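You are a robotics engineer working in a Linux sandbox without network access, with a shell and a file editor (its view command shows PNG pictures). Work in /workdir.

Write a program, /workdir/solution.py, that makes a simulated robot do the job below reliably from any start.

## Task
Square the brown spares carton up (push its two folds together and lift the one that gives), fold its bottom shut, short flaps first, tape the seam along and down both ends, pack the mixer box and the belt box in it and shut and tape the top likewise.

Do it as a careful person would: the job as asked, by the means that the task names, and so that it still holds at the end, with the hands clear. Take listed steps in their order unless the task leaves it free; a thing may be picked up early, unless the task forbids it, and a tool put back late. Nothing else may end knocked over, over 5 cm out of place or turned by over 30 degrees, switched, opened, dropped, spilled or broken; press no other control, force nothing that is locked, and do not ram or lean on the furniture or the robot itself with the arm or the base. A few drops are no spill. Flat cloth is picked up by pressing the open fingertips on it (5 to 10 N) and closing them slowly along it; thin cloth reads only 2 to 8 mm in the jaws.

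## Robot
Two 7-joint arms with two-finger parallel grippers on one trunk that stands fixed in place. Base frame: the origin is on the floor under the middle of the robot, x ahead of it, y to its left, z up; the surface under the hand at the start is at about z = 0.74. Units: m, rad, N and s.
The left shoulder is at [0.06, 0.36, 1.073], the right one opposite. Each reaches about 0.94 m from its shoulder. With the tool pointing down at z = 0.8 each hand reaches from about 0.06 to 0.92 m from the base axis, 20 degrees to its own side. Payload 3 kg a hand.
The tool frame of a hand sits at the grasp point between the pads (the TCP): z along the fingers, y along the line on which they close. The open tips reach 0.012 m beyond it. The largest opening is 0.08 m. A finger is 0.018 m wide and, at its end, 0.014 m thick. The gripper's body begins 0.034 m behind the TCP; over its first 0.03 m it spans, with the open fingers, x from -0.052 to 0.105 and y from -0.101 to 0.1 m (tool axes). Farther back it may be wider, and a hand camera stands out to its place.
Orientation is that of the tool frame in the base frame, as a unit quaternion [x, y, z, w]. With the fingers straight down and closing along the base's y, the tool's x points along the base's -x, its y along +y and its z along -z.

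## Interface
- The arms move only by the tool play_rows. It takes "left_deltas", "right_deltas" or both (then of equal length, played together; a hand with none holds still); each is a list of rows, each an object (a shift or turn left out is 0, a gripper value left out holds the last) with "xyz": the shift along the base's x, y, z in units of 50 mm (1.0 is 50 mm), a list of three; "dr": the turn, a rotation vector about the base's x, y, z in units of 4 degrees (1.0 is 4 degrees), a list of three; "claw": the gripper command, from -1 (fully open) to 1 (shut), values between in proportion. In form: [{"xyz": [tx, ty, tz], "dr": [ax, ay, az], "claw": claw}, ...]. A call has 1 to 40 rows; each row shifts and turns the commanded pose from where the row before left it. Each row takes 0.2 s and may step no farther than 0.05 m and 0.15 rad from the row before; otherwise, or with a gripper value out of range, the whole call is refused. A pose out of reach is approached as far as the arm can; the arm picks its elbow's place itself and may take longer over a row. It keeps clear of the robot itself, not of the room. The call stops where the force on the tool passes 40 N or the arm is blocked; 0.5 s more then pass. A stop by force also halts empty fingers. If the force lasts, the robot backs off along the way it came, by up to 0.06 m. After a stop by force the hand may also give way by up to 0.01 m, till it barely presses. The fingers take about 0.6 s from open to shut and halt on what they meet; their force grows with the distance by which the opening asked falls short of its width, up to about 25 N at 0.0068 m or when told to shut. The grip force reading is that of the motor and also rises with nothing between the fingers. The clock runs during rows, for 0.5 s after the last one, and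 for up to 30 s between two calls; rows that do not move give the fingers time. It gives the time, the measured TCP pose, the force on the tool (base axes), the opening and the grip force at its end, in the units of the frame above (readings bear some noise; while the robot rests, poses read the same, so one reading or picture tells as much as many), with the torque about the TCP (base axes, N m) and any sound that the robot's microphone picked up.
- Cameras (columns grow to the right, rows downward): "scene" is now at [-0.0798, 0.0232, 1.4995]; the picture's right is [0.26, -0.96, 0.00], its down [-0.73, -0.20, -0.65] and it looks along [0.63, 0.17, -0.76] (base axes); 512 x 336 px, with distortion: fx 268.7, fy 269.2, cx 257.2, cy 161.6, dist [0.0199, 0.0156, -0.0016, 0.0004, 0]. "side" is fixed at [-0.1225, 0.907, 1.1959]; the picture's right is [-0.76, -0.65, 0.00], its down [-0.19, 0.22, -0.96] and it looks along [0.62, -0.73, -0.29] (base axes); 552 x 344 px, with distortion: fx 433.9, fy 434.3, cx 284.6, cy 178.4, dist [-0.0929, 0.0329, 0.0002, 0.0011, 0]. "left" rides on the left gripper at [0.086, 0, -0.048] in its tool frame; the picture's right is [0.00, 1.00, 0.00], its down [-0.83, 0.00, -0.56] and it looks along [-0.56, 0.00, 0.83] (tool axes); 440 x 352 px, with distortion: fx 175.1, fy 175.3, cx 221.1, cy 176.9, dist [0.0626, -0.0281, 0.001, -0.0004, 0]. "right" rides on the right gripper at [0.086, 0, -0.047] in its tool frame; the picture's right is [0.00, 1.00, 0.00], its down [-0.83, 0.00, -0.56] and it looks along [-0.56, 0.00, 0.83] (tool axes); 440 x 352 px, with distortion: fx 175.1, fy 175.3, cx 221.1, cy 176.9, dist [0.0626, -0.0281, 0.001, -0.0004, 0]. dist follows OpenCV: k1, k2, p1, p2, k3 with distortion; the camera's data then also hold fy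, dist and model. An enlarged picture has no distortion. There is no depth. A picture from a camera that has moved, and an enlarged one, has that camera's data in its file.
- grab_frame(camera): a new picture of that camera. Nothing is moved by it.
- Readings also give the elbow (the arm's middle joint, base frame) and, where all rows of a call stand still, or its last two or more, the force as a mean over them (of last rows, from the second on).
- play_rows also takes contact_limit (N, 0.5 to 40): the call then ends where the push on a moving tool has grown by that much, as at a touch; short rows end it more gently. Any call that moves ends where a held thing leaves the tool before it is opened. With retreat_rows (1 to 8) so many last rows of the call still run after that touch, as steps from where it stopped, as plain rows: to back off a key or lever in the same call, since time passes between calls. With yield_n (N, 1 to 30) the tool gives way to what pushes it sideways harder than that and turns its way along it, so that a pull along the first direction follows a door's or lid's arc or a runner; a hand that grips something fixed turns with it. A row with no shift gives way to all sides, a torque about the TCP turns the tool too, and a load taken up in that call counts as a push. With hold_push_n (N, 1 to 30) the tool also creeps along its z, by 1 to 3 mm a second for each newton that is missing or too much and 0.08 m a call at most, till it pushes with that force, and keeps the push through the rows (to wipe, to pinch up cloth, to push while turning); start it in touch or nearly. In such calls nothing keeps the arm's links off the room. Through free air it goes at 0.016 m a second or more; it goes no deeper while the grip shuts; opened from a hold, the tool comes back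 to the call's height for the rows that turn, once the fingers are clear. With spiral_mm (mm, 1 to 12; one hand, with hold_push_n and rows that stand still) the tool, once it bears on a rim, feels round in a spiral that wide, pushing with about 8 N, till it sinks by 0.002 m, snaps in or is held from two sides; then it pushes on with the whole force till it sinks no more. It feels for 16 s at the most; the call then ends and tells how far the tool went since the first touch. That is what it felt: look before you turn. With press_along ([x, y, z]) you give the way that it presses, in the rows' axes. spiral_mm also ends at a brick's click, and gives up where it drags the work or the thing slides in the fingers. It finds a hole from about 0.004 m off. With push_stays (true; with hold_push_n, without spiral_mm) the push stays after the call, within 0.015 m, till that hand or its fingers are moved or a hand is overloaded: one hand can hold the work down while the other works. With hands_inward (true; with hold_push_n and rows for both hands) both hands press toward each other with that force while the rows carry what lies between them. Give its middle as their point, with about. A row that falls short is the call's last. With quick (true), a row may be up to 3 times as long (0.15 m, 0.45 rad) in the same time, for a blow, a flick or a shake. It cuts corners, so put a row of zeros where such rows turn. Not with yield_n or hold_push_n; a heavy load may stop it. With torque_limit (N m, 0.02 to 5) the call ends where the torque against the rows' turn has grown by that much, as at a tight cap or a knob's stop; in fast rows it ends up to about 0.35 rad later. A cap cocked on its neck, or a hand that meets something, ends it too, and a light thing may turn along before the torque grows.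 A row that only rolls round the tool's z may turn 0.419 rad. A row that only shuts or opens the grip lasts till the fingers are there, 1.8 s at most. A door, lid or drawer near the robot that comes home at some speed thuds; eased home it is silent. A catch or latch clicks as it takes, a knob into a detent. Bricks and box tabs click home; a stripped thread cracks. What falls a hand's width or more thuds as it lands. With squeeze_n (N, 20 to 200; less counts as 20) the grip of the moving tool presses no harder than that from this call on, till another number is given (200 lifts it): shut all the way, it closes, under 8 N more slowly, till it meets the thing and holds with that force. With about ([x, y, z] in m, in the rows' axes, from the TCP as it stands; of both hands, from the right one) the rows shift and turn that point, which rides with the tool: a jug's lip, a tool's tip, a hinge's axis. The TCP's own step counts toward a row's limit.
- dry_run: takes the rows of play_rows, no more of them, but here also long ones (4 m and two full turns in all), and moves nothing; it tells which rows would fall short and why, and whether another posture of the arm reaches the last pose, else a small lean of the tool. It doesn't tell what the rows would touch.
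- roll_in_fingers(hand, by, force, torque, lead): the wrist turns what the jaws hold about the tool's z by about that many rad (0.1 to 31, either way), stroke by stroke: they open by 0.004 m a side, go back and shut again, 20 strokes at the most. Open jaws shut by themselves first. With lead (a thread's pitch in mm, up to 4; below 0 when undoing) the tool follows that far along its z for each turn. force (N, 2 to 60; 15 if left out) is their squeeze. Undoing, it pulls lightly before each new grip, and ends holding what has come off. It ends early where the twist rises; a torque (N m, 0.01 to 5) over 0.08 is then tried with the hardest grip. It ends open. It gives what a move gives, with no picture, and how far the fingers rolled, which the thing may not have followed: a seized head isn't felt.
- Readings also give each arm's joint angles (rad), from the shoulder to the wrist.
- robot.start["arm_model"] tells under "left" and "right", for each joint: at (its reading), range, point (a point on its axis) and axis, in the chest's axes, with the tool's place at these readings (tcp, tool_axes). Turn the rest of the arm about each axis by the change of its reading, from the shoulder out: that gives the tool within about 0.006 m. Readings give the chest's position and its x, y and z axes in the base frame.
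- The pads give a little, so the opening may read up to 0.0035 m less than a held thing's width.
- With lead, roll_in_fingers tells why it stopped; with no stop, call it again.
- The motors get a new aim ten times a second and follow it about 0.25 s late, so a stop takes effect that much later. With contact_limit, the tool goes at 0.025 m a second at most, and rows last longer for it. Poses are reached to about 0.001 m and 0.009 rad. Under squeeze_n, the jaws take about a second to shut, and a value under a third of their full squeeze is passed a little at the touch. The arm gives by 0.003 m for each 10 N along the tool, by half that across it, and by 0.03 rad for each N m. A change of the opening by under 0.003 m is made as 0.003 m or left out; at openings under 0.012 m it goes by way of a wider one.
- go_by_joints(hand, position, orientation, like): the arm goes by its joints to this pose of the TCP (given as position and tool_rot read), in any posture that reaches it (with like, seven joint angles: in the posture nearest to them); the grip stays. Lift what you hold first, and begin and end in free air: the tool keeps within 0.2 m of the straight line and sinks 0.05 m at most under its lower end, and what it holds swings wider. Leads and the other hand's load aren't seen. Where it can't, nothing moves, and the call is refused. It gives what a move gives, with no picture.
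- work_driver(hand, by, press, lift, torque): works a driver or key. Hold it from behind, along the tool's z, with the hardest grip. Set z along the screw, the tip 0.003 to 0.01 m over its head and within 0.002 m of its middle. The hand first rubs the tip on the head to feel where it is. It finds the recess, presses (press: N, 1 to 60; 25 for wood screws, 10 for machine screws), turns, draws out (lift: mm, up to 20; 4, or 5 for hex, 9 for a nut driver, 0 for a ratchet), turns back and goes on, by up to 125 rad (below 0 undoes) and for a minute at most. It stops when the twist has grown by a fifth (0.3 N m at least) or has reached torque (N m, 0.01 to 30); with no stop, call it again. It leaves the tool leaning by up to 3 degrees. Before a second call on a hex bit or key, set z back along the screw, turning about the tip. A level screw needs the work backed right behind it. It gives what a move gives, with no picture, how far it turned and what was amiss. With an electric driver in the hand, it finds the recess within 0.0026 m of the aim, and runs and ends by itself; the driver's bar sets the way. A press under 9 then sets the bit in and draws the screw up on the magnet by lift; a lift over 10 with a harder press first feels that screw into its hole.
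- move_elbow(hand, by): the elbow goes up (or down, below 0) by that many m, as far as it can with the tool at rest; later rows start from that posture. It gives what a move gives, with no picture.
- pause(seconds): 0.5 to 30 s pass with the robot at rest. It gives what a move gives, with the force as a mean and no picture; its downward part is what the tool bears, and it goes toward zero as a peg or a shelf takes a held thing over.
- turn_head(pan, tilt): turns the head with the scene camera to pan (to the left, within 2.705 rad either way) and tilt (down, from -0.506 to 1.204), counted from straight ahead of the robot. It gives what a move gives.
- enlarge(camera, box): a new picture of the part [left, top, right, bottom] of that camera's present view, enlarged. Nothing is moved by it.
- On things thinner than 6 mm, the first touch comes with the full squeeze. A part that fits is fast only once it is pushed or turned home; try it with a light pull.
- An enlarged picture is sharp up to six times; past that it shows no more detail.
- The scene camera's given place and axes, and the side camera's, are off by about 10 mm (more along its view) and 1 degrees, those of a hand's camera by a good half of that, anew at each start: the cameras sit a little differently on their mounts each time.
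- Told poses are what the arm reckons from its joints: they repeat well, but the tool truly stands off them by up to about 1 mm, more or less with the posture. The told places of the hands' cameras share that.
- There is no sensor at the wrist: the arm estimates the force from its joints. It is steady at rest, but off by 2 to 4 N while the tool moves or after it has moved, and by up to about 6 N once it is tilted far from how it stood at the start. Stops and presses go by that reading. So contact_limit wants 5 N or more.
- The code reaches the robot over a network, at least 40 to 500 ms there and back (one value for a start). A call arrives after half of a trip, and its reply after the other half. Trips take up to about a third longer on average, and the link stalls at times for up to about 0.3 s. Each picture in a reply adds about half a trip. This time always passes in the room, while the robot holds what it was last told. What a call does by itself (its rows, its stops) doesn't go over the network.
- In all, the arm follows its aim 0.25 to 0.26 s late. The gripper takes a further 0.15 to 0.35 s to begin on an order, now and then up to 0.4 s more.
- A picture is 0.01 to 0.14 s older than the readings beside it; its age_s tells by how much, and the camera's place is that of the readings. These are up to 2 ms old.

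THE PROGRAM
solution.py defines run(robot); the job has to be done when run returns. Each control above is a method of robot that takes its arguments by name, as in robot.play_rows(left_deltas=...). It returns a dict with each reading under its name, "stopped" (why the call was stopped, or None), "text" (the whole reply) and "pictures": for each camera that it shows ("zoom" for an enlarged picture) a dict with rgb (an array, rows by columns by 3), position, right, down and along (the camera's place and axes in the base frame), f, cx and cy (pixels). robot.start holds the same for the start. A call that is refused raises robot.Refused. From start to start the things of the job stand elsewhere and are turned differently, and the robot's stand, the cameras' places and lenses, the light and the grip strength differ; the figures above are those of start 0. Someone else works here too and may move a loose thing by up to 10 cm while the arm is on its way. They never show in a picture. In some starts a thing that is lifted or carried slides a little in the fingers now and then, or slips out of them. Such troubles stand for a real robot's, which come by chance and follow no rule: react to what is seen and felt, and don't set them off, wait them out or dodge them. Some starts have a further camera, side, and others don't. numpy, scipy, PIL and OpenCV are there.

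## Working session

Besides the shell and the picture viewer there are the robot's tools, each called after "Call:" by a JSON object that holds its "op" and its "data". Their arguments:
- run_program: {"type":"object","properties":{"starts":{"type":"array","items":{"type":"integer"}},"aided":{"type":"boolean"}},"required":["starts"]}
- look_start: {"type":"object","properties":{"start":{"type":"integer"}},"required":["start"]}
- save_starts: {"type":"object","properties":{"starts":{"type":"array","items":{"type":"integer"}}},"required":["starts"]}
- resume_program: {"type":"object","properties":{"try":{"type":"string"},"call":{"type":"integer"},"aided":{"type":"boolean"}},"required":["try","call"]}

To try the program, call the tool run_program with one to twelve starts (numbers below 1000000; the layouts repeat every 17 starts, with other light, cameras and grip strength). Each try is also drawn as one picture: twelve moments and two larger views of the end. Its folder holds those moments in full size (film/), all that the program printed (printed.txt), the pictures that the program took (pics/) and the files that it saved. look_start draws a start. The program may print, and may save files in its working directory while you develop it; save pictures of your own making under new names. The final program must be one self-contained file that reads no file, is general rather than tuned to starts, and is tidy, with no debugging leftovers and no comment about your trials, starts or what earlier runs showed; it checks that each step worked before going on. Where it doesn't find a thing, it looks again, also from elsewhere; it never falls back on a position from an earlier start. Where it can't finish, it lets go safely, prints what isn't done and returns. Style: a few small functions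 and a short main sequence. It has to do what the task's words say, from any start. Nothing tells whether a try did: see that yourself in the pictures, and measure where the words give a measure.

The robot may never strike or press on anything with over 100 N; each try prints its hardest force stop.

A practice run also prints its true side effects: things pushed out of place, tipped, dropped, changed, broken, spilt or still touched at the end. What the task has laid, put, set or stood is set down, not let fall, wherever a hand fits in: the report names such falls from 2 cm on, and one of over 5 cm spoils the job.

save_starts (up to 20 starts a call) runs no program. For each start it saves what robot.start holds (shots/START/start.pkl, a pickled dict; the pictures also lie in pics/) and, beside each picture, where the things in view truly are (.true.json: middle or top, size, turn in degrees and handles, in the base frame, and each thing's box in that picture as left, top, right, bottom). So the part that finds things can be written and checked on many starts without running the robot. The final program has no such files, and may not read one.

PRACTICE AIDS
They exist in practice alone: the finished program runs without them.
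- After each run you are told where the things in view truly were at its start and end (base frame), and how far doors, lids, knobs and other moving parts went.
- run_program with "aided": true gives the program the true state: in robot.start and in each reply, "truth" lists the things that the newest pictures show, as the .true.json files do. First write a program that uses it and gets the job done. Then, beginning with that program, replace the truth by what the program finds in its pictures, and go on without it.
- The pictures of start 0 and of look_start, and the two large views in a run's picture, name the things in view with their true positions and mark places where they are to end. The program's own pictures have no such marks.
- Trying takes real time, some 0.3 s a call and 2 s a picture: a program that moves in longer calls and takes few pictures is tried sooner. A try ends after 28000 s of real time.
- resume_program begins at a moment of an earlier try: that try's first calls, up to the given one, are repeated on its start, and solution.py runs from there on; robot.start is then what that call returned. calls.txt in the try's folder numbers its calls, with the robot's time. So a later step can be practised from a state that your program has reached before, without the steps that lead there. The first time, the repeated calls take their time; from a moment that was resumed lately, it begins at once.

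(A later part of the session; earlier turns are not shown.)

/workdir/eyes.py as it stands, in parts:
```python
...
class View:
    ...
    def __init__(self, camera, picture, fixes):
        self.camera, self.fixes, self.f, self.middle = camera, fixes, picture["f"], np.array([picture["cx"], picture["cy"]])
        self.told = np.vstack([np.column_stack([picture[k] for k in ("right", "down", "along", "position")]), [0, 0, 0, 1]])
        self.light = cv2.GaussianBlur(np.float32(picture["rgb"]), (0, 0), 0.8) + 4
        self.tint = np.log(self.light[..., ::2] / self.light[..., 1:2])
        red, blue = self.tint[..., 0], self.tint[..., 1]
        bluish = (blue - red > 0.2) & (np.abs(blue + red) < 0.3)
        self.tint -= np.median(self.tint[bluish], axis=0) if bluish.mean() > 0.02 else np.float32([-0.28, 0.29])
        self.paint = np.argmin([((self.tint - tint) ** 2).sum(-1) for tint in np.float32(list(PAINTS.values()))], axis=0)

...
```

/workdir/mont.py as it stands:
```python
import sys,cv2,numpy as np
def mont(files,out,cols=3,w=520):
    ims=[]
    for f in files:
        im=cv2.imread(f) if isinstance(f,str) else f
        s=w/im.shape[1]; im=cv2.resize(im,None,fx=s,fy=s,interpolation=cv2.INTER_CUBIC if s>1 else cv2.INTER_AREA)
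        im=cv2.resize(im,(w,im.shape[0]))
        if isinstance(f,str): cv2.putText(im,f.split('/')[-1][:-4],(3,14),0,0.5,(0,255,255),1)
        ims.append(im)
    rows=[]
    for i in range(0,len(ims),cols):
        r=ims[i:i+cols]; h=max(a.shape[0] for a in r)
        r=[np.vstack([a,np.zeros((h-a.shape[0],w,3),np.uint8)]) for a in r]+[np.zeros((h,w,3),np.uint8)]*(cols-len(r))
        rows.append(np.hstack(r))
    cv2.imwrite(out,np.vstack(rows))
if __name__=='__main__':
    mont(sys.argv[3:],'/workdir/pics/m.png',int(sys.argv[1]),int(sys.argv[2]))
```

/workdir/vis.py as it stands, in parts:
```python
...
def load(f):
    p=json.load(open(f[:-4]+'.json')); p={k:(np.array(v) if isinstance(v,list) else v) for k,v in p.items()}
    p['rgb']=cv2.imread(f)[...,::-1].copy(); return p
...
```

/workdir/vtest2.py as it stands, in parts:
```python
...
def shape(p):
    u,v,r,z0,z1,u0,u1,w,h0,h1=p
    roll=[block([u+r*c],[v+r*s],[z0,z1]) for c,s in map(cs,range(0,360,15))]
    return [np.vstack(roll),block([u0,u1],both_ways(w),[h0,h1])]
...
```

Call:
{"op": "run_program", "data": {"starts": [93,94,95,97,98,100,102,103,104,105]}}

```text
start 93: the program ran to its end; ended at 853 s after 356 calls; force stops 0; side effects: none; picture: runs/100_start93/film.png
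truly, at the start (base frame, m): brown spares carton middle [0.65, 0.036, 0.742], turned -68.0 degrees; mixer box middle [0.525, 0.243, 0.759], turned 154.0 degrees; brown spares carton inside top [0.609, 0.019, 0.818], turned -68.0 degrees; belt box middle [0.713, 0.261, 0.757], turned -93.0 degrees; brown spares carton front bottom flap middle [0.568, 0.002, 0.742], turned to 0.0 degrees (shut 90.0, open 0.0); brown spares carton left bottom flap middle [0.558, 0.036, 0.748], turned to 0.0 degrees (shut 90.0, open 0.0); brown spares carton back bottom flap middle [0.625, -0.137, 0.751], turned to 0.0 degrees (shut 90.0, open 0.0); brown spares carton right bottom flap middle [0.642, -0.168, 0.744], turned to -0.0 degrees (shut 90.0, open 0.0); brown spares carton left wall middle [0.637, 0.068, 0.748], turned to 2.0 degrees (shut 90.0, open 0.0); brown spares carton back wall middle [0.707, -0.103, 0.751], turned to 178.0 degrees (shut 90.0, open 0.0); brown spares carton right wall middle [0.721, -0.135, 0.744], turned to 2.0 degrees (shut 90.0, open 0.0); brown spares carton left top flap middle [0.715, 0.101, 0.748], turned to 0.0 degrees (shut 90.0, open 0.0); brown spares carton front top flap middle [0.732, 0.07, 0.742], turned to 0.0 degrees (shut 90.0, open 0.0); brown spares carton back top flap middle [0.789, -0.069, 0.751], turned to 0.0 degrees (shut 90.0, open 0.0); brown spares carton right top flap middle [0.799, -0.103, 0.744], turned to -0.0 degrees (shut 90.0, open 0.0)
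truly, at the end (base frame, m): brown spares carton middle [0.588, -0.179, 0.792], turned -157.0 degrees; mixer box middle [0.556, -0.109, 0.762], turned 113.0 degrees; brown spares carton inside top [0.559, -0.108, 0.748], turned -157.0 degrees; belt box middle [0.556, -0.107, 0.798], turned -68.0 degrees; red tape gun middle [0.661, -0.404, 0.769], turned -12.0 degrees; brown spares carton front top flap middle [0.574, -0.144, 0.843], turned to 90.3 degrees (shut 90.0, open 0.0); brown spares carton right top flap middle [0.487, -0.137, 0.839], turned to 90.0 degrees (shut 90.0, open 0.0); brown spares carton back top flap middle [0.538, -0.075, 0.843], turned to 90.3 degrees (shut 90.0, open 0.0); brown spares carton back wall middle [0.523, -0.04, 0.792], turned to 92.5 degrees (shut 90.0, open 0.0); brown spares carton right wall middle [0.453, -0.153, 0.792], turned to 87.5 degrees (shut 90.0, open 0.0); brown spares carton left top flap middle [0.624, -0.082, 0.838], turned to 91.9 degrees (shut 90.0, open 0.0)
truly, parts that move: brown spares carton front bottom flap turns from 90 (shut) to 0 (open) degrees: 0 at the start, 0 to 90.3 on the way, 90 at the end; brown spares carton left bottom flap turns from 90 (shut) to 0 (open) degrees: 0 at the start, 0 to 151.3 on the way, 89.7 at the end; brown spares carton back bottom flap turns from 90 (shut) to 0 (open) degrees: 0 at the start, -2.2 to 90.3 on the way, 90 at the end; brown spares carton right bottom flap turns from 90 (shut) to 0 (open) degrees: -0 at the start, -0 to 153 on the way, 89.7 at the end; brown spares carton left wall turns from 90 (shut) to 0 (open) degrees: 2 at the start, 2 to 135 on the way, 87.5 at the end; brown spares carton back wall turns from 90 (shut) to 0 (open) degrees: 178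 at the start, 45 to 178 on the way, 92.5 at the end; brown spares carton right wall turns from 90 (shut) to 0 (open) degrees: 2 at the start, 2 to 135 on the way, 87.5 at the end; brown spares carton left top flap turns from 90 (shut) to 0 (open) degrees: 0 at the start, -2.4 to 154.9 on the way, 91.9 at the end
The carton is packed, shut and taped.

start 94: the program ran to its end; ended at 942 s after 377 calls; force stops 0; side effects: none; picture: runs/100_start94/film.png
truly, at the start (base frame, m): brown spares carton middle [0.428, -0.067, 0.742], turned -80.0 degrees; mixer box middle [0.647, 0.173, 0.759], turned 5.0 degrees; brown spares carton inside top [0.384, -0.075, 0.818], turned -80.0 degrees; belt box middle [0.475, 0.134, 0.757], turned 120.0 degrees; brown spares carton back top flap middle [0.542, -0.199, 0.751], turned to 0.0 degrees (shut 90.0, open 0.0); brown spares carton right top flap middle [0.544, -0.234, 0.744], turned to -0.0 degrees (shut 90.0, open 0.0); brown spares carton back wall middle [0.454, -0.215, 0.751], turned to 178.0 degrees (shut 90.0, open 0.0); brown spares carton right wall middle [0.461, -0.249, 0.744], turned to 2.0 degrees (shut 90.0, open 0.0); red tape gun middle [0.521, -0.449, 0.769], turned 34.0 degrees; leaflet middle [0.871, -0.038, 0.873], turned -103.0 degrees; brown spares carton front top flap middle [0.516, -0.051, 0.742], turned to 0.0 degrees (shut 90.0, open 0.0); brown spares carton left top flap middle [0.506, -0.018, 0.748], turned to 0.0 degrees (shut 90.0, open 0.0); brown spares carton right bottom flap middle [0.377, -0.264, 0.744], turned to -0.0 degrees (shut 90.0, open 0.0); brown spares carton back bottom flap middle [0.367, -0.23, 0.751], turned to 0.0 degrees (shut 90.0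, open 0.0); brown spares carton left wall middle [0.422, -0.032, 0.748], turned to 2.0 degrees (shut 90.0, open 0.0)
truly, at the end (base frame, m): brown spares carton middle [0.568, -0.178, 0.792], turned -156.0 degrees; mixer box middle [0.535, -0.109, 0.762], turned -67.0 degrees; brown spares carton inside top [0.537, -0.108, 0.748], turned -156.0 degrees; belt box middle [0.535, -0.108, 0.798], turned 113.0 degrees; red tape gun middle [0.523, -0.448, 0.769], turned 35.0 degrees; brown spares carton front top flap middle [0.553, -0.143, 0.843], turned to 90.3 degrees (shut 90.0, open 0.0); brown spares carton right top flap middle [0.466, -0.137, 0.839], turned to 90.0 degrees (shut 90.0, open 0.0); brown spares carton back top flap middle [0.516, -0.075, 0.843], turned to 90.3 degrees (shut 90.0, open 0.0); brown spares carton back wall middle [0.501, -0.04, 0.792], turned to 92.6 degrees (shut 90.0, open 0.0); brown spares carton right wall middle [0.432, -0.154, 0.792], turned to 87.4 degrees (shut 90.0, open 0.0); brown spares carton left top flap middle [0.602, -0.081, 0.839], turned to 90.5 degrees (shut 90.0, open 0.0); brown spares carton left wall middle [0.637, -0.064, 0.792], turned to 87.4 degrees (shut 90.0, open 0.0)
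truly, parts that move: brown spares carton back top flap turns from 90 (shut) to 0 (open) degrees: 0 at the start, -105.2 to 90.3 on the way, 90.3 at the end; brown spares carton right top flap turns from 90 (shut) to 0 (open) degrees: -0 at the start, -0 to 150.7 on the way, 90 at the end; brown spares carton back wall turns from 90 (shut) to 0 (open) degrees: 178 at the start, 45.2 to 178 on the way, 92.6 at the end; brown spares carton right wall turns from 90 (shut) to 0 (open) degrees: 2 at the start, 2 to 134.8 on the way, 87.4 at the end; brown spares carton front top flap turns from 90 (shut) to 0 (open) degrees: 0 at the start, -105.8 to 90.3 on the way, 90.3 at the end; brown spares carton left top flap turns from 90 (shut) to 0 (open) degrees: 0 at the start, -2.9 to 152.4 on the way, 90.5 at the end; brown spares carton right bottom flap turns from 90 (shut) to 0 (open) degrees: -0 at the start, -0 to 152.2 on the way, 89.7 at the end; brown spares carton back bottom flap turns from 90 (shut) to 0 (open) degrees: 0 at the start, -2.4 to 90.3 on the way, 90 at the end
The carton is packed, shut and taped.

start 95: the program ran to its end; ended at 929 s after 398 calls; force stops 0; side effects: none; picture: runs/100_start95/film.png
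truly, at the start (base frame, m): brown spares carton middle [0.548, -0.145, 0.742], turned -88.0 degrees; mixer box middle [0.529, 0.219, 0.759], turned -85.0 degrees; brown spares carton inside top [0.503, -0.146, 0.818], turned -88.0 degrees; belt box middle [0.662, 0.083, 0.757], turned -141.0 degrees; brown spares carton back wall middle [0.552, -0.295, 0.751], turned to 178.0 degrees (shut 90.0, open 0.0); brown spares carton back top flap middle [0.641, -0.293, 0.751], turned to 0.0 degrees (shut 90.0, open 0.0); brown spares carton back bottom flap middle [0.463, -0.297, 0.751], turned to 0.0 degrees (shut 90.0, open 0.0); brown spares carton left wall middle [0.547, -0.11, 0.748], turned to 2.0 degrees (shut 90.0, open 0.0); brown spares carton front top flap middle [0.637, -0.143, 0.742], turned to 0.0 degrees (shut 90.0, open 0.0); brown spares carton front bottom flap middle [0.459, -0.148, 0.742], turned to 0.0 degrees (shut 90.0, open 0.0); brown spares carton left top flap middle [0.632, -0.108, 0.748], turned to 0.0 degrees (shut 90.0, open 0.0); brown spares carton left bottom flap middle [0.462, -0.112, 0.748], turned to 0.0 degrees (shut 90.0, open 0.0); red tape gun middle [0.636, -0.519, 0.769], turned 35.0 degrees
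truly, at the end (base frame, m): brown spares carton middle [0.585, -0.179, 0.792], turned -159.0 degrees; mixer box middle [0.554, -0.108, 0.762], turned -69.0 degrees; brown spares carton inside top [0.557, -0.107, 0.748], turned -159.0 degrees; belt box middle [0.553, -0.109, 0.798], turned -69.0 degrees; red tape gun middle [0.644, -0.513, 0.769], turned 34.0 degrees; brown spares carton front top flap middle [0.571, -0.143, 0.843], turned to 90.3 degrees (shut 90.0, open 0.0); brown spares carton right top flap middle [0.485, -0.134, 0.839], turned to 90.0 degrees (shut 90.0, open 0.0); brown spares carton back top flap middle [0.537, -0.074, 0.843], turned to 90.3 degrees (shut 90.0, open 0.0); brown spares carton back wall middle [0.523, -0.038, 0.792], turned to 92.5 degrees (shut 90.0, open 0.0); brown spares carton right wall middle [0.45, -0.149, 0.792], turned to 87.5 degrees (shut 90.0, open 0.0); brown spares carton left top flap middle [0.624, -0.083, 0.839], turned to 90.4 degrees (shut 90.0, open 0.0)
truly, parts that move: brown spares carton back wall turns from 90 (shut) to 0 (open) degrees: 178 at the start, 45 to 178 on the way, 92.5 at the end; brown spares carton back top flap turns from 90 (shut) to 0 (open) degrees: 0 at the start, -104.8 to 90.3 on the way, 90.3 at the end; brown spares carton back bottom flap turns from 90 (shut) to 0 (open) degrees: 0 at the start, -2.2 to 90.3 on the way, 90 at the end; brown spares carton left wall turns from 90 (shut) to 0 (open) degrees: 2 at the start, 2 to 135 on the way, 87.5 at the end; brown spares carton front top flap turns from 90 (shut) to 0 (open) degrees: 0 at the start, -105.8 to 90.3 on the way, 90.3 at the end; brown spares carton front bottom flap turns from 90 (shut) to 0 (open) degrees: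 0 at the start, 0 to 90.3 on the way, 90 at the end; brown spares carton left top flap turns from 90 (shut) to 0 (open) degrees: 0 at the start, -3 to 152.4 on the way, 90.4 at the end; brown spares carton left bottom flap turns from 90 (shut) to 0 (open) degrees: 0 at the start, 0 to 152 on the way, 89.7 at the end
Trouble: the grip missed
Trouble: stopped in row 8 (left hand): the held thing left the tool; the commanded pose is now the measured one
The carton is packed, shut and taped.

start 97: the program ran to its end; ended at 1081 s after 425 calls; force stops 1, the hardest at 40 N; side effects: none; picture: runs/100_start97/film.png
truly, at the start (base frame, m): brown spares carton middle [0.531, -0.146, 0.742], turned -90.0 degrees; mixer box middle [0.371, 0.06, 0.759], turned 103.0 degrees; brown spares carton inside top [0.487, -0.146, 0.818], turned -90.0 degrees; belt box middle [0.551, 0.077, 0.757], turned 134.0 degrees; brown spares carton back wall middle [0.53, -0.296, 0.751], turned to 178.0 degrees (shut 90.0, open 0.0); brown spares carton back bottom flap middle [0.441, -0.295, 0.751], turned to 0.0 degrees (shut 90.0, open 0.0); brown spares carton left wall middle [0.532, -0.111, 0.748], turned to 2.0 degrees (shut 90.0, open 0.0); brown spares carton back top flap middle [0.619, -0.296, 0.751], turned to 0.0 degrees (shut 90.0, open 0.0); brown spares carton left top flap middle [0.617, -0.111, 0.748], turned to 0.0 degrees (shut 90.0, open 0.0); brown spares carton left bottom flap middle [0.447, -0.11, 0.748], turned to 0.0 degrees (shut 90.0, open 0.0); red tape gun middle [0.584, -0.531, 0.769], turned 6.0 degrees; brown spares carton front top flap middle [0.62, -0.147, 0.742], turned to 0.0 degrees (shut 90.0, open 0.0); brown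 spares carton front bottom flap middle [0.443, -0.145, 0.742], turned to 0.0 degrees (shut 90.0, open 0.0); leaflet middle [0.849, -0.131, 0.873], turned -89.0 degrees; invoice binder middle [0.89, 0.33, 0.865], turned -90.0 degrees
truly, at the end (base frame, m): brown spares carton middle [0.586, -0.179, 0.792], turned -158.0 degrees; mixer box middle [0.554, -0.107, 0.762], turned 112.0 degrees; brown spares carton inside top [0.557, -0.108, 0.748], turned -158.0 degrees; belt box middle [0.553, -0.106, 0.798], turned 112.0 degrees; red tape gun middle [0.591, -0.531, 0.769], turned 6.0 degrees; brown spares carton front top flap middle [0.571, -0.143, 0.843], turned to 90.3 degrees (shut 90.0, open 0.0); brown spares carton right top flap middle [0.485, -0.135, 0.839], turned to 90.2 degrees (shut 90.0, open 0.0); brown spares carton back top flap middle [0.536, -0.074, 0.843], turned to 90.3 degrees (shut 90.0, open 0.0); brown spares carton back wall middle [0.522, -0.039, 0.792], turned to 92.5 degrees (shut 90.0, open 0.0); brown spares carton right wall middle [0.45, -0.151, 0.792], turned to 87.5 degrees (shut 90.0, open 0.0); brown spares carton left top flap middle [0.623, -0.083, 0.839], turned to 90.6 degrees (shut 90.0, open 0.0)
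truly, parts that move: brown spares carton back wall turns from 90 (shut) to 0 (open) degrees: 178 at the start, 45 to 178 on the way, 92.5 at the end; brown spares carton back bottom flap turns from 90 (shut) to 0 (open) degrees: 0 at the start, -2.3 to 90.4 on the way, 90 at the end; brown spares carton left wall turns from 90 (shut) to 0 (open) degrees: 2 at the start, 2 to 135 on the way, 87.5 at the end; brown spares carton back top flap turns from 90 (shut) to 0 (open) degrees: 0 at the start, -104.9 to 90.3 on the way, 90.3 at the end; brown spares carton left top flap turns from 90 (shut) to 0 (open) degrees: 0 at the start, -3.3 to 152.4 on the way, 90.6 at the end; brown spares carton left bottom flap turns from 90 (shut) to 0 (open) degrees: 0 at the start, 0 to 153.4 on the way, 89.7 at the end; brown spares carton front top flap turns from 90 (shut) to 0 (open) degrees: 0 at the start, -105.4 to 90.4 on the way, 90.3 at the end; brown spares carton front bottom flap turns from 90 (shut) to 0 (open) degrees: 0 at the start, 0 to 90.4 on the way, 90 at the end
Trouble: stopped in row 12 (right hand): the force on the tool passed its limit at 40 N (the readings are from after the stop); the commanded pose is now the measured one
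Trouble: stopped in row 4 (left hand): the held thing left the tool; the commanded pose is now the measured one
Trouble: stopped in row 10 (left hand): the held thing left the tool; the commanded pose is now the measured one
The carton is packed, shut and taped.

start 98: the program ran to its end; ended at 870 s after 376 calls; force stops 0; side effects: none; picture: runs/100_start98/film.png
truly, at the start (base frame, m): brown spares carton middle [0.599, -0.154, 0.742], turned -80.0 degrees; mixer box middle [0.665, 0.068, 0.759], turned -23.0 degrees; brown spares carton inside top [0.555, -0.162, 0.818], turned -80.0 degrees; belt box middle [0.795, -0.121, 0.757], turned -169.0 degrees; brown spares carton back bottom flap middle [0.537, -0.317, 0.751], turned to 0.0 degrees (shut 90.0, open 0.0); brown spares carton front bottom flap middle [0.511, -0.169, 0.742], turned to 0.0 degrees (shut 90.0, open 0.0); brown spares carton back wall middle [0.624, -0.302, 0.751], turned to 178.0 degrees (shut 90.0, open 0.0); brown spares carton left bottom flap middle [0.509, -0.134, 0.748], turned to 0.0 degrees (shut 90.0, open 0.0); brown spares carton left wall middle [0.593, -0.12, 0.748], turned to 2.0 degrees (shut 90.0, open 0.0); brown spares carton back top flap middle [0.712, -0.287, 0.751], turned to 0.0 degrees (shut 90.0, open 0.0); brown spares carton front top flap middle [0.687, -0.139, 0.742], turned to 0.0 degrees (shut 90.0, open 0.0); brown spares carton left top flap middle [0.677, -0.105, 0.748], turned to 0.0 degrees (shut 90.0, open 0.0); red tape gun middle [0.692, -0.549, 0.769], turned 9.0 degrees
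truly, at the end (base frame, m): brown spares carton middle [0.588, -0.178, 0.792], turned -158.0 degrees; mixer box middle [0.556, -0.106, 0.762], turned -68.0 degrees; brown spares carton inside top [0.559, -0.107, 0.748], turned -158.0 degrees; belt box middle [0.556, -0.106, 0.798], turned -68.0 degrees; brown spares carton front top flap middle [0.573, -0.143, 0.843], turned to 90.3 degrees (shut 90.0, open 0.0); brown spares carton right top flap middle [0.487, -0.134, 0.839], turned to 90.0 degrees (shut 90.0, open 0.0); brown spares carton back top flap middle [0.538, -0.073, 0.843], turned to 90.3 degrees (shut 90.0, open 0.0); red tape gun middle [0.697, -0.55, 0.769], turned 8.0 degrees; brown spares carton back wall middle [0.524, -0.038, 0.792], turned to 92.6 degrees (shut 90.0, open 0.0); brown spares carton right wall middle [0.452, -0.15, 0.792], turned to 87.4 degrees (shut 90.0, open 0.0); brown spares carton left top flap middle [0.625, -0.082, 0.838], turned to 92.2 degrees (shut 90.0, open 0.0)
truly, parts that move: brown spares carton back bottom flap turns from 90 (shut) to 0 (open) degrees: 0 at the start, -2.2 to 90.3 on the way, 90 at the end; brown spares carton front bottom flap turns from 90 (shut) to 0 (open) degrees: 0 at the start, 0 to 90.3 on the way, 90 at the end; brown spares carton back wall turns from 90 (shut) to 0 (open) degrees: 178 at the start, 45 to 178 on the way, 92.6 at the end; brown spares carton left bottom flap turns from 90 (shut) to 0 (open) degrees: 0 at the start, 0 to 151.8 on the way, 89.7 at the end; brown spares carton left wall turns from 90 (shut) to 0 (open) degrees: 2 at the start, 2 to 135 on the way, 87.4 at the end; brown spares carton back top flap turns from 90 (shut) to 0 (open) degrees: 0 at the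 start, -105.3 to 90.3 on the way, 90.3 at the end; brown spares carton front top flap turns from 90 (shut) to 0 (open) degrees: 0 at the start, -106.3 to 90.4 on the way, 90.3 at the end; brown spares carton left top flap turns from 90 (shut) to 0 (open) degrees: 0 at the start, -2.5 to 155.5 on the way, 92.2 at the end
The carton is packed, shut and taped.

start 100: the program ran to its end; ended at 864 s after 381 calls; force stops 0; side effects: none; picture: runs/100_start100/film.png
truly, at the start (base frame, m): mixer box middle [0.491, 0.149, 0.759], turned -90.0 degrees; brown spares carton inside top [0.615, -0.052, 0.818], turned -115.0 degrees; belt box middle [0.634, 0.227, 0.757], turned 101.0 degrees; brown spares carton back wall middle [0.591, -0.207, 0.751], turned to 178.0 degrees (shut 90.0, open 0.0); brown spares carton right wall middle [0.576, -0.239, 0.744], turned to 2.0 degrees (shut 90.0, open 0.0); brown spares carton back bottom flap middle [0.511, -0.169, 0.751], turned to 0.0 degrees (shut 90.0, open 0.0); brown spares carton right bottom flap middle [0.499, -0.202, 0.744], turned to -0.0 degrees (shut 90.0, open 0.0); brown spares carton back top flap middle [0.672, -0.244, 0.751], turned to 0.0 degrees (shut 90.0, open 0.0); brown spares carton right top flap middle [0.653, -0.275, 0.744], turned to -0.0 degrees (shut 90.0, open 0.0); brown spares carton left bottom flap middle [0.593, -0.003, 0.748], turned to 0.0 degrees (shut 90.0, open 0.0); brown spares carton front bottom flap middle [0.575, -0.033, 0.742], turned to 0.0 degrees (shut 90.0, open 0.0); brown spares carton left wall middle [0.67, -0.039, 0.748], turned to 2.0 degrees (shut 90.0, open 0.0); brown spares carton front top flap middle [0.735, -0.109, 0.742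], turned to 0.0 degrees (shut 90.0, open 0.0); red tape gun middle [0.579, -0.526, 0.769], turned 26.0 degrees; brown spares carton left top flap middle [0.747, -0.075, 0.748], turned to 0.0 degrees (shut 90.0, open 0.0)
truly, at the end (base frame, m): brown spares carton middle [0.588, -0.18, 0.792], turned -158.0 degrees; mixer box middle [0.557, -0.111, 0.762], turned -68.0 degrees; brown spares carton inside top [0.56, -0.109, 0.748], turned -158.0 degrees; belt box middle [0.556, -0.109, 0.798], turned 112.0 degrees; red tape gun middle [0.582, -0.522, 0.769], turned 26.0 degrees; brown spares carton front top flap middle [0.574, -0.145, 0.843], turned to 90.3 degrees (shut 90.0, open 0.0); brown spares carton right top flap middle [0.488, -0.136, 0.839], turned to 90.0 degrees (shut 90.0, open 0.0); brown spares carton back top flap middle [0.539, -0.076, 0.843], turned to 90.3 degrees (shut 90.0, open 0.0); brown spares carton back wall middle [0.525, -0.04, 0.792], turned to 92.5 degrees (shut 90.0, open 0.0); brown spares carton right wall middle [0.453, -0.152, 0.792], turned to 87.5 degrees (shut 90.0, open 0.0); brown spares carton left top flap middle [0.625, -0.084, 0.839], turned to 90.6 degrees (shut 90.0, open 0.0)
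truly, parts that move: brown spares carton back wall turns from 90 (shut) to 0 (open) degrees: 178 at the start, 45 to 178 on the way, 92.5 at the end; brown spares carton right wall turns from 90 (shut) to 0 (open) degrees: 2 at the start, 2 to 135 on the way, 87.5 at the end; brown spares carton back bottom flap turns from 90 (shut) to 0 (open) degrees: 0 at the start, -2.3 to 90.3 on the way, 90 at the end; brown spares carton right bottom flap turns from 90 (shut) to 0 (open) degrees: -0 at the start, -0 to 151.8 on the way, 89.7 at the end; brown spares carton back top flap turns from 90 (shut) to 0 (open) degrees: 0 at the start, -105.8 to 90.3 on the way, 90.3 at the end; brown spares carton right top flap turns from 90 (shut) to 0 (open) degrees: -0 at the start, -0 to 151 on the way, 90 at the end; brown spares carton left bottom flap turns from 90 (shut) to 0 (open) degrees: 0 at the start, 0 to 152.9 on the way, 89.7 at the end; brown spares carton front bottom flap turns from 90 (shut) to 0 (open) degrees: 0 at the start, 0 to 90.3 on the way, 90 at the end
Trouble: the mixer box is not where it was
The carton is packed, shut and taped.

start 102: the program ran to its end; ended at 892 s after 375 calls; force stops 0; side effects: none; picture: runs/100_start102/film.png
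truly, at the start (base frame, m): brown spares carton middle [0.586, -0.001, 0.742], turned -15.0 degrees; mixer box middle [0.657, 0.243, 0.759], turned -178.0 degrees; brown spares carton inside top [0.575, -0.044, 0.818], turned -15.0 degrees; belt box middle [0.441, 0.292, 0.757], turned 155.0 degrees; brown spares carton left bottom flap middle [0.531, -0.074, 0.748], turned to 0.0 degrees (shut 90.0, open 0.0); brown spares carton front bottom flap middle [0.564, -0.087, 0.742], turned to 0.0 degrees (shut 90.0, open 0.0); brown spares carton left wall middle [0.553, 0.008, 0.748], turned to 2.0 degrees (shut 90.0, open 0.0); red tape gun middle [0.54, -0.276, 0.769], turned 8.0 degrees; brown spares carton back bottom flap middle [0.708, -0.126, 0.751], turned to 0.0 degrees (shut 90.0, open 0.0); brown spares carton left top flap middle [0.574, 0.09, 0.748], turned to 0.0 degrees (shut 90.0, open 0.0); brown spares carton back wall middle [0.731, -0.04, 0.751], turned to 178.0 degrees (shut 90.0, open 0.0); brown spares carton front top flap middle [0.609, 0.085, 0.742], turned to 0.0 degrees (shut 90.0, open 0.0); brown spares carton back top flap middle [0.754, 0.046, 0.751], turned to 0.0 degrees (shut 90.0, open 0.0); brown spares carton right top flap middle [0.787, 0.033, 0.744], turned to -0.0 degrees (shut 90.0, open 0.0)
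truly, at the end (base frame, m): brown spares carton middle [0.587, -0.127, 0.792], turned -157.0 degrees; mixer box middle [0.556, -0.056, 0.762], turned 113.0 degrees; brown spares carton inside top [0.558, -0.056, 0.748], turned -157.0 degrees; belt box middle [0.557, -0.055, 0.798], turned 112.0 degrees; brown spares carton back top flap middle [0.537, -0.023, 0.843], turned to 90.3 degrees (shut 90.0, open 0.0); red tape gun middle [0.542, -0.281, 0.769], turned 11.0 degrees; brown spares carton back wall middle [0.522, 0.012, 0.792], turned to 92.5 degrees (shut 90.0, open 0.0); brown spares carton left top flap middle [0.624, -0.03, 0.839], turned to 90.0 degrees (shut 90.0, open 0.0); brown spares carton right top flap middle [0.486, -0.084, 0.839], turned to 90.0 degrees (shut 90.0, open 0.0); brown spares carton front top flap middle [0.573, -0.092, 0.843], turned to 90.3 degrees (shut 90.0, open 0.0); brown spares carton left wall middle [0.658, -0.014, 0.792], turned to 87.5 degrees (shut 90.0, open 0.0); brown spares carton back bottom flap middle [0.537, -0.023, 0.742], turned to 90.0 degrees (shut 90.0, open 0.0)
truly, parts that move: brown spares carton left bottom flap turns from 90 (shut) to 0 (open) degrees: 0 at the start, 0 to 150.6 on the way, 89.7 at the end; brown spares carton front bottom flap turns from 90 (shut) to 0 (open) degrees: 0 at the start, 0 to 90.3 on the way, 90 at the end; brown spares carton left wall turns from 90 (shut) to 0 (open) degrees: 2 at the start, 2 to 135 on the way, 87.5 at the end; brown spares carton back bottom flap turns from 90 (shut) to 0 (open) degrees: 0 at the start, -2.1 to 90.3 on the way, 90 at the end; brown spares carton left top flap turns from 90 (shut) to 0 (open) degrees: 0 at the start, -3.5 to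 151 on the way, 90 at the end; brown spares carton back wall turns from 90 (shut) to 0 (open) degrees: 178 at the start, 45 to 178 on the way, 92.5 at the end; brown spares carton front top flap turns from 90 (shut) to 0 (open) degrees: 0 at the start, -106.1 to 90.3 on the way, 90.3 at the end; brown spares carton back top flap turns from 90 (shut) to 0 (open) degrees: 0 at the start, -105.7 to 90.3 on the way, 90.3 at the end
The carton is packed, shut and taped.

start 103: the program ran to its end; ended at 812 s after 357 calls; force stops 0; side effects: none; picture: runs/100_start103/film.png
truly, at the start (base frame, m): brown spares carton middle [0.585, -0.035, 0.742], turned -90.0 degrees; mixer box middle [0.559, 0.243, 0.759], turned 63.0 degrees; brown spares carton inside top [0.54, -0.035, 0.818], turned -90.0 degrees; belt box middle [0.736, 0.246, 0.757], turned 80.0 degrees; brown spares carton back top flap middle [0.674, -0.185, 0.751], turned to 0.0 degrees (shut 90.0, open 0.0); brown spares carton back wall middle [0.585, -0.185, 0.751], turned to 178.0 degrees (shut 90.0, open 0.0); brown spares carton front top flap middle [0.674, -0.035, 0.742], turned to 0.0 degrees (shut 90.0, open 0.0); brown spares carton left top flap middle [0.67, 0.0, 0.748], turned to 0.0 degrees (shut 90.0, open 0.0); brown spares carton back bottom flap middle [0.496, -0.185, 0.751], turned to 0.0 degrees (shut 90.0, open 0.0); brown spares carton left wall middle [0.585, 0.0, 0.748], turned to 2.0 degrees (shut 90.0, open 0.0); brown spares carton right bottom flap middle [0.5, -0.22, 0.744], turned to -0.0 degrees (shut 90.0, open 0.0); brown spares carton front bottom flap middle [0.496, -0.035, 0.742], turned to 0.0 degrees (shut 90.0, open 0.0); brown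 spares carton left bottom flap middle [0.5, 0.0, 0.748], turned to 0.0 degrees (shut 90.0, open 0.0); leaflet middle [0.999, -0.11, 0.873], turned -90.0 degrees; red tape gun middle [0.619, -0.436, 0.769], turned 10.0 degrees
truly, at the end (base frame, m): brown spares carton middle [0.587, -0.179, 0.792], turned -157.0 degrees; mixer box middle [0.556, -0.107, 0.762], turned 112.0 degrees; brown spares carton inside top [0.558, -0.108, 0.748], turned -157.0 degrees; belt box middle [0.555, -0.106, 0.798], turned 112.0 degrees; red tape gun middle [0.625, -0.435, 0.769], turned 11.0 degrees; brown spares carton front top flap middle [0.573, -0.144, 0.843], turned to 90.3 degrees (shut 90.0, open 0.0); brown spares carton right top flap middle [0.486, -0.136, 0.839], turned to 90.0 degrees (shut 90.0, open 0.0); brown spares carton back top flap middle [0.537, -0.075, 0.843], turned to 90.3 degrees (shut 90.0, open 0.0); brown spares carton back wall middle [0.523, -0.04, 0.792], turned to 92.6 degrees (shut 90.0, open 0.0); brown spares carton right wall middle [0.452, -0.152, 0.792], turned to 87.4 degrees (shut 90.0, open 0.0); brown spares carton left top flap middle [0.624, -0.083, 0.839], turned to 90.1 degrees (shut 90.0, open 0.0)
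truly, parts that move: brown spares carton back top flap turns from 90 (shut) to 0 (open) degrees: 0 at the start, -104.9 to 90.3 on the way, 90.3 at the end; brown spares carton back wall turns from 90 (shut) to 0 (open) degrees: 178 at the start, 45 to 178 on the way, 92.6 at the end; brown spares carton front top flap turns from 90 (shut) to 0 (open) degrees: 0 at the start, -106.6 to 90.3 on the way, 90.3 at the end; brown spares carton left top flap turns from 90 (shut) to 0 (open) degrees: 0 at the start, -2.8 to 151.7 on the way, 90.1 at the end; brown spares carton back bottom flap turns from 90 (shut) to 0 (open) degrees: 0 at the start, -2.3 to 90.3 on the way, 90 at the end; brown spares carton left wall turns from 90 (shut) to 0 (open) degrees: 2 at the start, 2 to 135 on the way, 87.4 at the end; brown spares carton right bottom flap turns from 90 (shut) to 0 (open) degrees: -0 at the start, -0 to 152.1 on the way, 89.7 at the end; brown spares carton front bottom flap turns from 90 (shut) to 0 (open) degrees: 0 at the start, 0 to 90.3 on the way, 90 at the end
The carton is packed, shut and taped.

start 104: the program ran to its end; ended at 682 s after 339 calls; force stops 0; side effects: none; picture: runs/100_start104/film.png
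truly, at the start (base frame, m): brown spares carton middle [0.646, 0.01, 0.742], turned -83.0 degrees; mixer box middle [0.466, 0.143, 0.759], turned 94.0 degrees; brown spares carton inside top [0.602, 0.004, 0.818], turned -83.0 degrees; belt box middle [0.589, 0.247, 0.757], turned 57.0 degrees; brown spares carton right bottom flap middle [0.583, -0.184, 0.744], turned to -0.0 degrees (shut 90.0, open 0.0); brown spares carton back bottom flap middle [0.575, -0.15, 0.751], turned to 0.0 degrees (shut 90.0, open 0.0); brown spares carton right wall middle [0.667, -0.174, 0.744], turned to 2.0 degrees (shut 90.0, open 0.0); red tape gun middle [0.666, -0.377, 0.769], turned 24.0 degrees; brown spares carton back wall middle [0.663, -0.139, 0.751], turned to 178.0 degrees (shut 90.0, open 0.0); brown spares carton right top flap middle [0.752, -0.164, 0.744], turned to -0.0 degrees (shut 90.0, open 0.0); brown spares carton back top flap middle [0.752, -0.129, 0.751], turned to 0.0 degrees (shut 90.0, open 0.0); brown spares carton front bottom flap middle [0.558, -0.001, 0.742], turned to 0.0 degrees (shut 90.0, open 0.0); brown spares carton left bottom flap middle [0.558, 0.035, 0.748], turned to 0.0 degrees (shut 90.0, open 0.0); brown spares carton left wall middle [0.642, 0.045, 0.748], turned to 2.0 degrees (shut 90.0, open 0.0); brown spares carton front top flap middle [0.734, 0.02, 0.742], turned to 0.0 degrees (shut 90.0, open 0.0); brown spares carton left top flap middle [0.726, 0.054, 0.748], turned to 0.0 degrees (shut 90.0, open 0.0)
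truly, at the end (base frame, m): brown spares carton middle [0.634, -0.146, 0.866], turned 27.0 degrees; mixer box middle [0.48, 0.307, 0.759], turned 90.0 degrees; brown spares carton inside top [0.599, -0.077, 0.911], turned 27.0 degrees; belt box middle [0.589, 0.247, 0.757], turned 57.0 degrees; red tape gun middle [0.448, -0.296, 0.781], turned -24.0 degrees; brown spares carton back wall middle [0.57, -0.005, 0.866], turned to 92.5 degrees (shut 90.0, open 0.0); brown spares carton back bottom flap middle [0.588, -0.04, 0.917], turned to 90.2 degrees (shut 90.0, open 0.0); brown spares carton right bottom flap middle [0.667, -0.041, 0.913], turned to 90.0 degrees (shut 90.0, open 0.0); brown spares carton left bottom flap middle [0.537, -0.11, 0.912], turned to 91.2 degrees (shut 90.0, open 0.0); brown spares carton left wall middle [0.502, -0.126, 0.866], turned to 87.5 degrees (shut 90.0, open 0.0); brown spares carton front bottom flap middle [0.617, -0.111, 0.917], turned to 90.3 degrees (shut 90.0, open 0.0); brown spares carton right wall middle [0.702, -0.025, 0.866], turned to 87.5 degrees (shut 90.0, open 0.0); brown spares carton back top flap middle [0.571, -0.006, 0.778], turned to 0.8 degrees (shut 90.0, open 0.0); brown spares carton left top flap middle [0.503, -0.125, 0.782], turned to 1.2 degrees (shut 90.0, open 0.0)
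truly, parts that move: brown spares carton right bottom flap turns from 90 (shut) to 0 (open) degrees: -0 at the start, -0 to 151.6 on the way, 90 at the end; brown spares carton back bottom flap turns from 90 (shut) to 0 (open) degrees: 0 at the start, -2.2 to 90.3 on the way, 90.2 at the end; brown spares carton right wall turns from 90 (shut) to 0 (open) degrees: 2 at the start, 2 to 135 on the way, 87.5 at the end; brown spares carton back wall turns from 90 (shut) to 0 (open) degrees: 178 at the start, 45 to 178 on the way, 92.5 at the end; brown spares carton right top flap turns from 90 (shut) to 0 (open) degrees: -0 at the start, -0 to -0 on the way, -0 at the end; brown spares carton back top flap turns from 90 (shut) to 0 (open) degrees: 0 at the start, -0.1 to 1.3 on the way, 0.8 at the end; brown spares carton front bottom flap turns from 90 (shut) to 0 (open) degrees: 0 at the start, 0 to 90.3 on the way, 90.3 at the end; brown spares carton left bottom flap turns from 90 (shut) to 0 (open) degrees: 0 at the start, 0 to 154.6 on the way, 91.2 at the end
Trouble: stopped in row 5 (left hand): the held thing left the tool; the commanded pose is now the measured one
Trouble: stopped in row 25 (right hand): the held thing left the tool; the commanded pose is now the measured one
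Cut short: stopped in row 11 (right hand): the held thing left the tool; the commanded pose is now the measured one
Trouble: the grip missed
Cut short: a pose was out of reach
Cut short: a pose was out of reach
Trouble: stopped in row 15 (left hand): the held thing left the tool; the commanded pose is now the measured one
Trouble: the tape gun is not to be seen
Not done (the tape gun is not to be seen): tape the bottom; lay it on its end; stand it upright; spread the long flaps; pack the mixer box; pack the belt box; fold the top's short flaps; fold the top's long flaps; tape the top.

start 105: the program ran to its end; ended at 860 s after 375 calls; force stops 0; side effects: none; picture: runs/100_start105/film.png
truly, at the start (base frame, m): brown spares carton middle [0.571, -0.13, 0.742], turned -109.0 degrees; mixer box middle [0.491, 0.123, 0.759], turned 168.0 degrees; brown spares carton inside top [0.529, -0.115, 0.818], turned -109.0 degrees; belt box middle [0.689, 0.076, 0.757], turned 16.0 degrees; brown spares carton back top flap middle [0.605, -0.301, 0.751], turned to 0.0 degrees (shut 90.0, open 0.0); brown spares carton back wall middle [0.521, -0.271, 0.751], turned to 178.0 degrees (shut 90.0, open 0.0); brown spares carton front top flap middle [0.655, -0.159, 0.742], turned to 0.0 degrees (shut 90.0, open 0.0); brown spares carton back bottom flap middle [0.437, -0.242, 0.751], turned to 0.0 degrees (shut 90.0, open 0.0); brown spares carton left top flap middle [0.662, -0.125, 0.748], turned to 0.0 degrees (shut 90.0, open 0.0); brown spares carton left wall middle [0.582, -0.097, 0.748], turned to 2.0 degrees (shut 90.0, open 0.0); red tape gun middle [0.572, -0.569, 0.769], turned 22.0 degrees; brown spares carton front bottom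 flap middle [0.487, -0.101, 0.742], turned to 0.0 degrees (shut 90.0, open 0.0); brown spares carton left bottom flap middle [0.502, -0.069, 0.748], turned to 0.0 degrees (shut 90.0, open 0.0); leaflet middle [0.972, -0.223, 0.873], turned -98.0 degrees
truly, at the end (base frame, m): brown spares carton middle [0.586, -0.179, 0.792], turned -158.0 degrees; mixer box middle [0.554, -0.11, 0.762], turned 112.0 degrees; brown spares carton inside top [0.557, -0.108, 0.748], turned -158.0 degrees; belt box middle [0.553, -0.108, 0.798], turned -68.0 degrees; red tape gun middle [0.578, -0.565, 0.769], turned 22.0 degrees; brown spares carton front top flap middle [0.571, -0.143, 0.843], turned to 90.3 degrees (shut 90.0, open 0.0); brown spares carton right top flap middle [0.485, -0.135, 0.839], turned to 90.3 degrees (shut 90.0, open 0.0); brown spares carton back top flap middle [0.536, -0.074, 0.843], turned to 90.3 degrees (shut 90.0, open 0.0); brown spares carton back wall middle [0.522, -0.039, 0.792], turned to 92.5 degrees (shut 90.0, open 0.0); brown spares carton right wall middle [0.45, -0.151, 0.792], turned to 87.5 degrees (shut 90.0, open 0.0); brown spares carton left top flap middle [0.622, -0.083, 0.839], turned to 90.2 degrees (shut 90.0, open 0.0)
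truly, parts that move: brown spares carton back top flap turns from 90 (shut) to 0 (open) degrees: 0 at the start, -104.9 to 90.3 on the way, 90.3 at the end; brown spares carton back wall turns from 90 (shut) to 0 (open) degrees: 178 at the start, 45 to 178 on the way, 92.5 at the end; brown spares carton front top flap turns from 90 (shut) to 0 (open) degrees: 0 at the start, -105.7 to 90.4 on the way, 90.3 at the end; brown spares carton back bottom flap turns from 90 (shut) to 0 (open) degrees: 0 at the start, -2.2 to 90.4 on the way, 90 at the end; brown spares carton left top flap turns from 90 (shut) to 0 (open) degrees: 0 at the start, -2.6 to 152.3 on the way, 90.2 at the end; brown spares carton left wall turns from 90 (shut) to 0 (open) degrees: 2 at the start, 2 to 135 on the way, 87.5 at the end; brown spares carton front bottom flap turns from 90 (shut) to 0 (open) degrees: 0 at the start, 0 to 90.4 on the way, 90 at the end; brown spares carton left bottom flap turns from 90 (shut) to 0 (open) degrees: 0 at the start, 0 to 153.6 on the way, 89.7 at the end
The carton is packed, shut and taped.
```

```bash
cd /workdir; cat > ends.py <<'E'
"""the last look of each start: scene (near tail) and left hand (far tail)"""
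import sys,glob,json,cv2,numpy as np
from mont import mont
ims=[]
for d in sys.argv[1:]:
    F=sorted(glob.glob('runs/%s/pics/*_zoom.png'%d)); J=[json.load(open(f[:-4]+'.json')) for f in F]
    k=max(i for i,j in enumerate(J) if j['position'][0]>0.4 and j['position'][1]>-0.05)
    a=cv2.resize(cv2.imread(F[k-1]),(330,230),interpolation=cv2.INTER_AREA); b=cv2.imread(F[k]); h,w=b.shape[:2]
    b=cv2.resize(b[int(h*.25):int(h*.65),int(w*.38):int(w*.7)],(230,230),interpolation=cv2.INTER_CUBIC)
    im=np.hstack([a,np.clip(b*1.25,0,255).astype(np.uint8)]); cv2.putText(im,d,(3,14),0,0.5,(0,255,255),1); ims.append(im)
mont(ims,'pics/m.png',3,560)
E
python3 ends.py 100_start{93,94,95,97,98,100,102,103,105}
```

```text
(no output)
```

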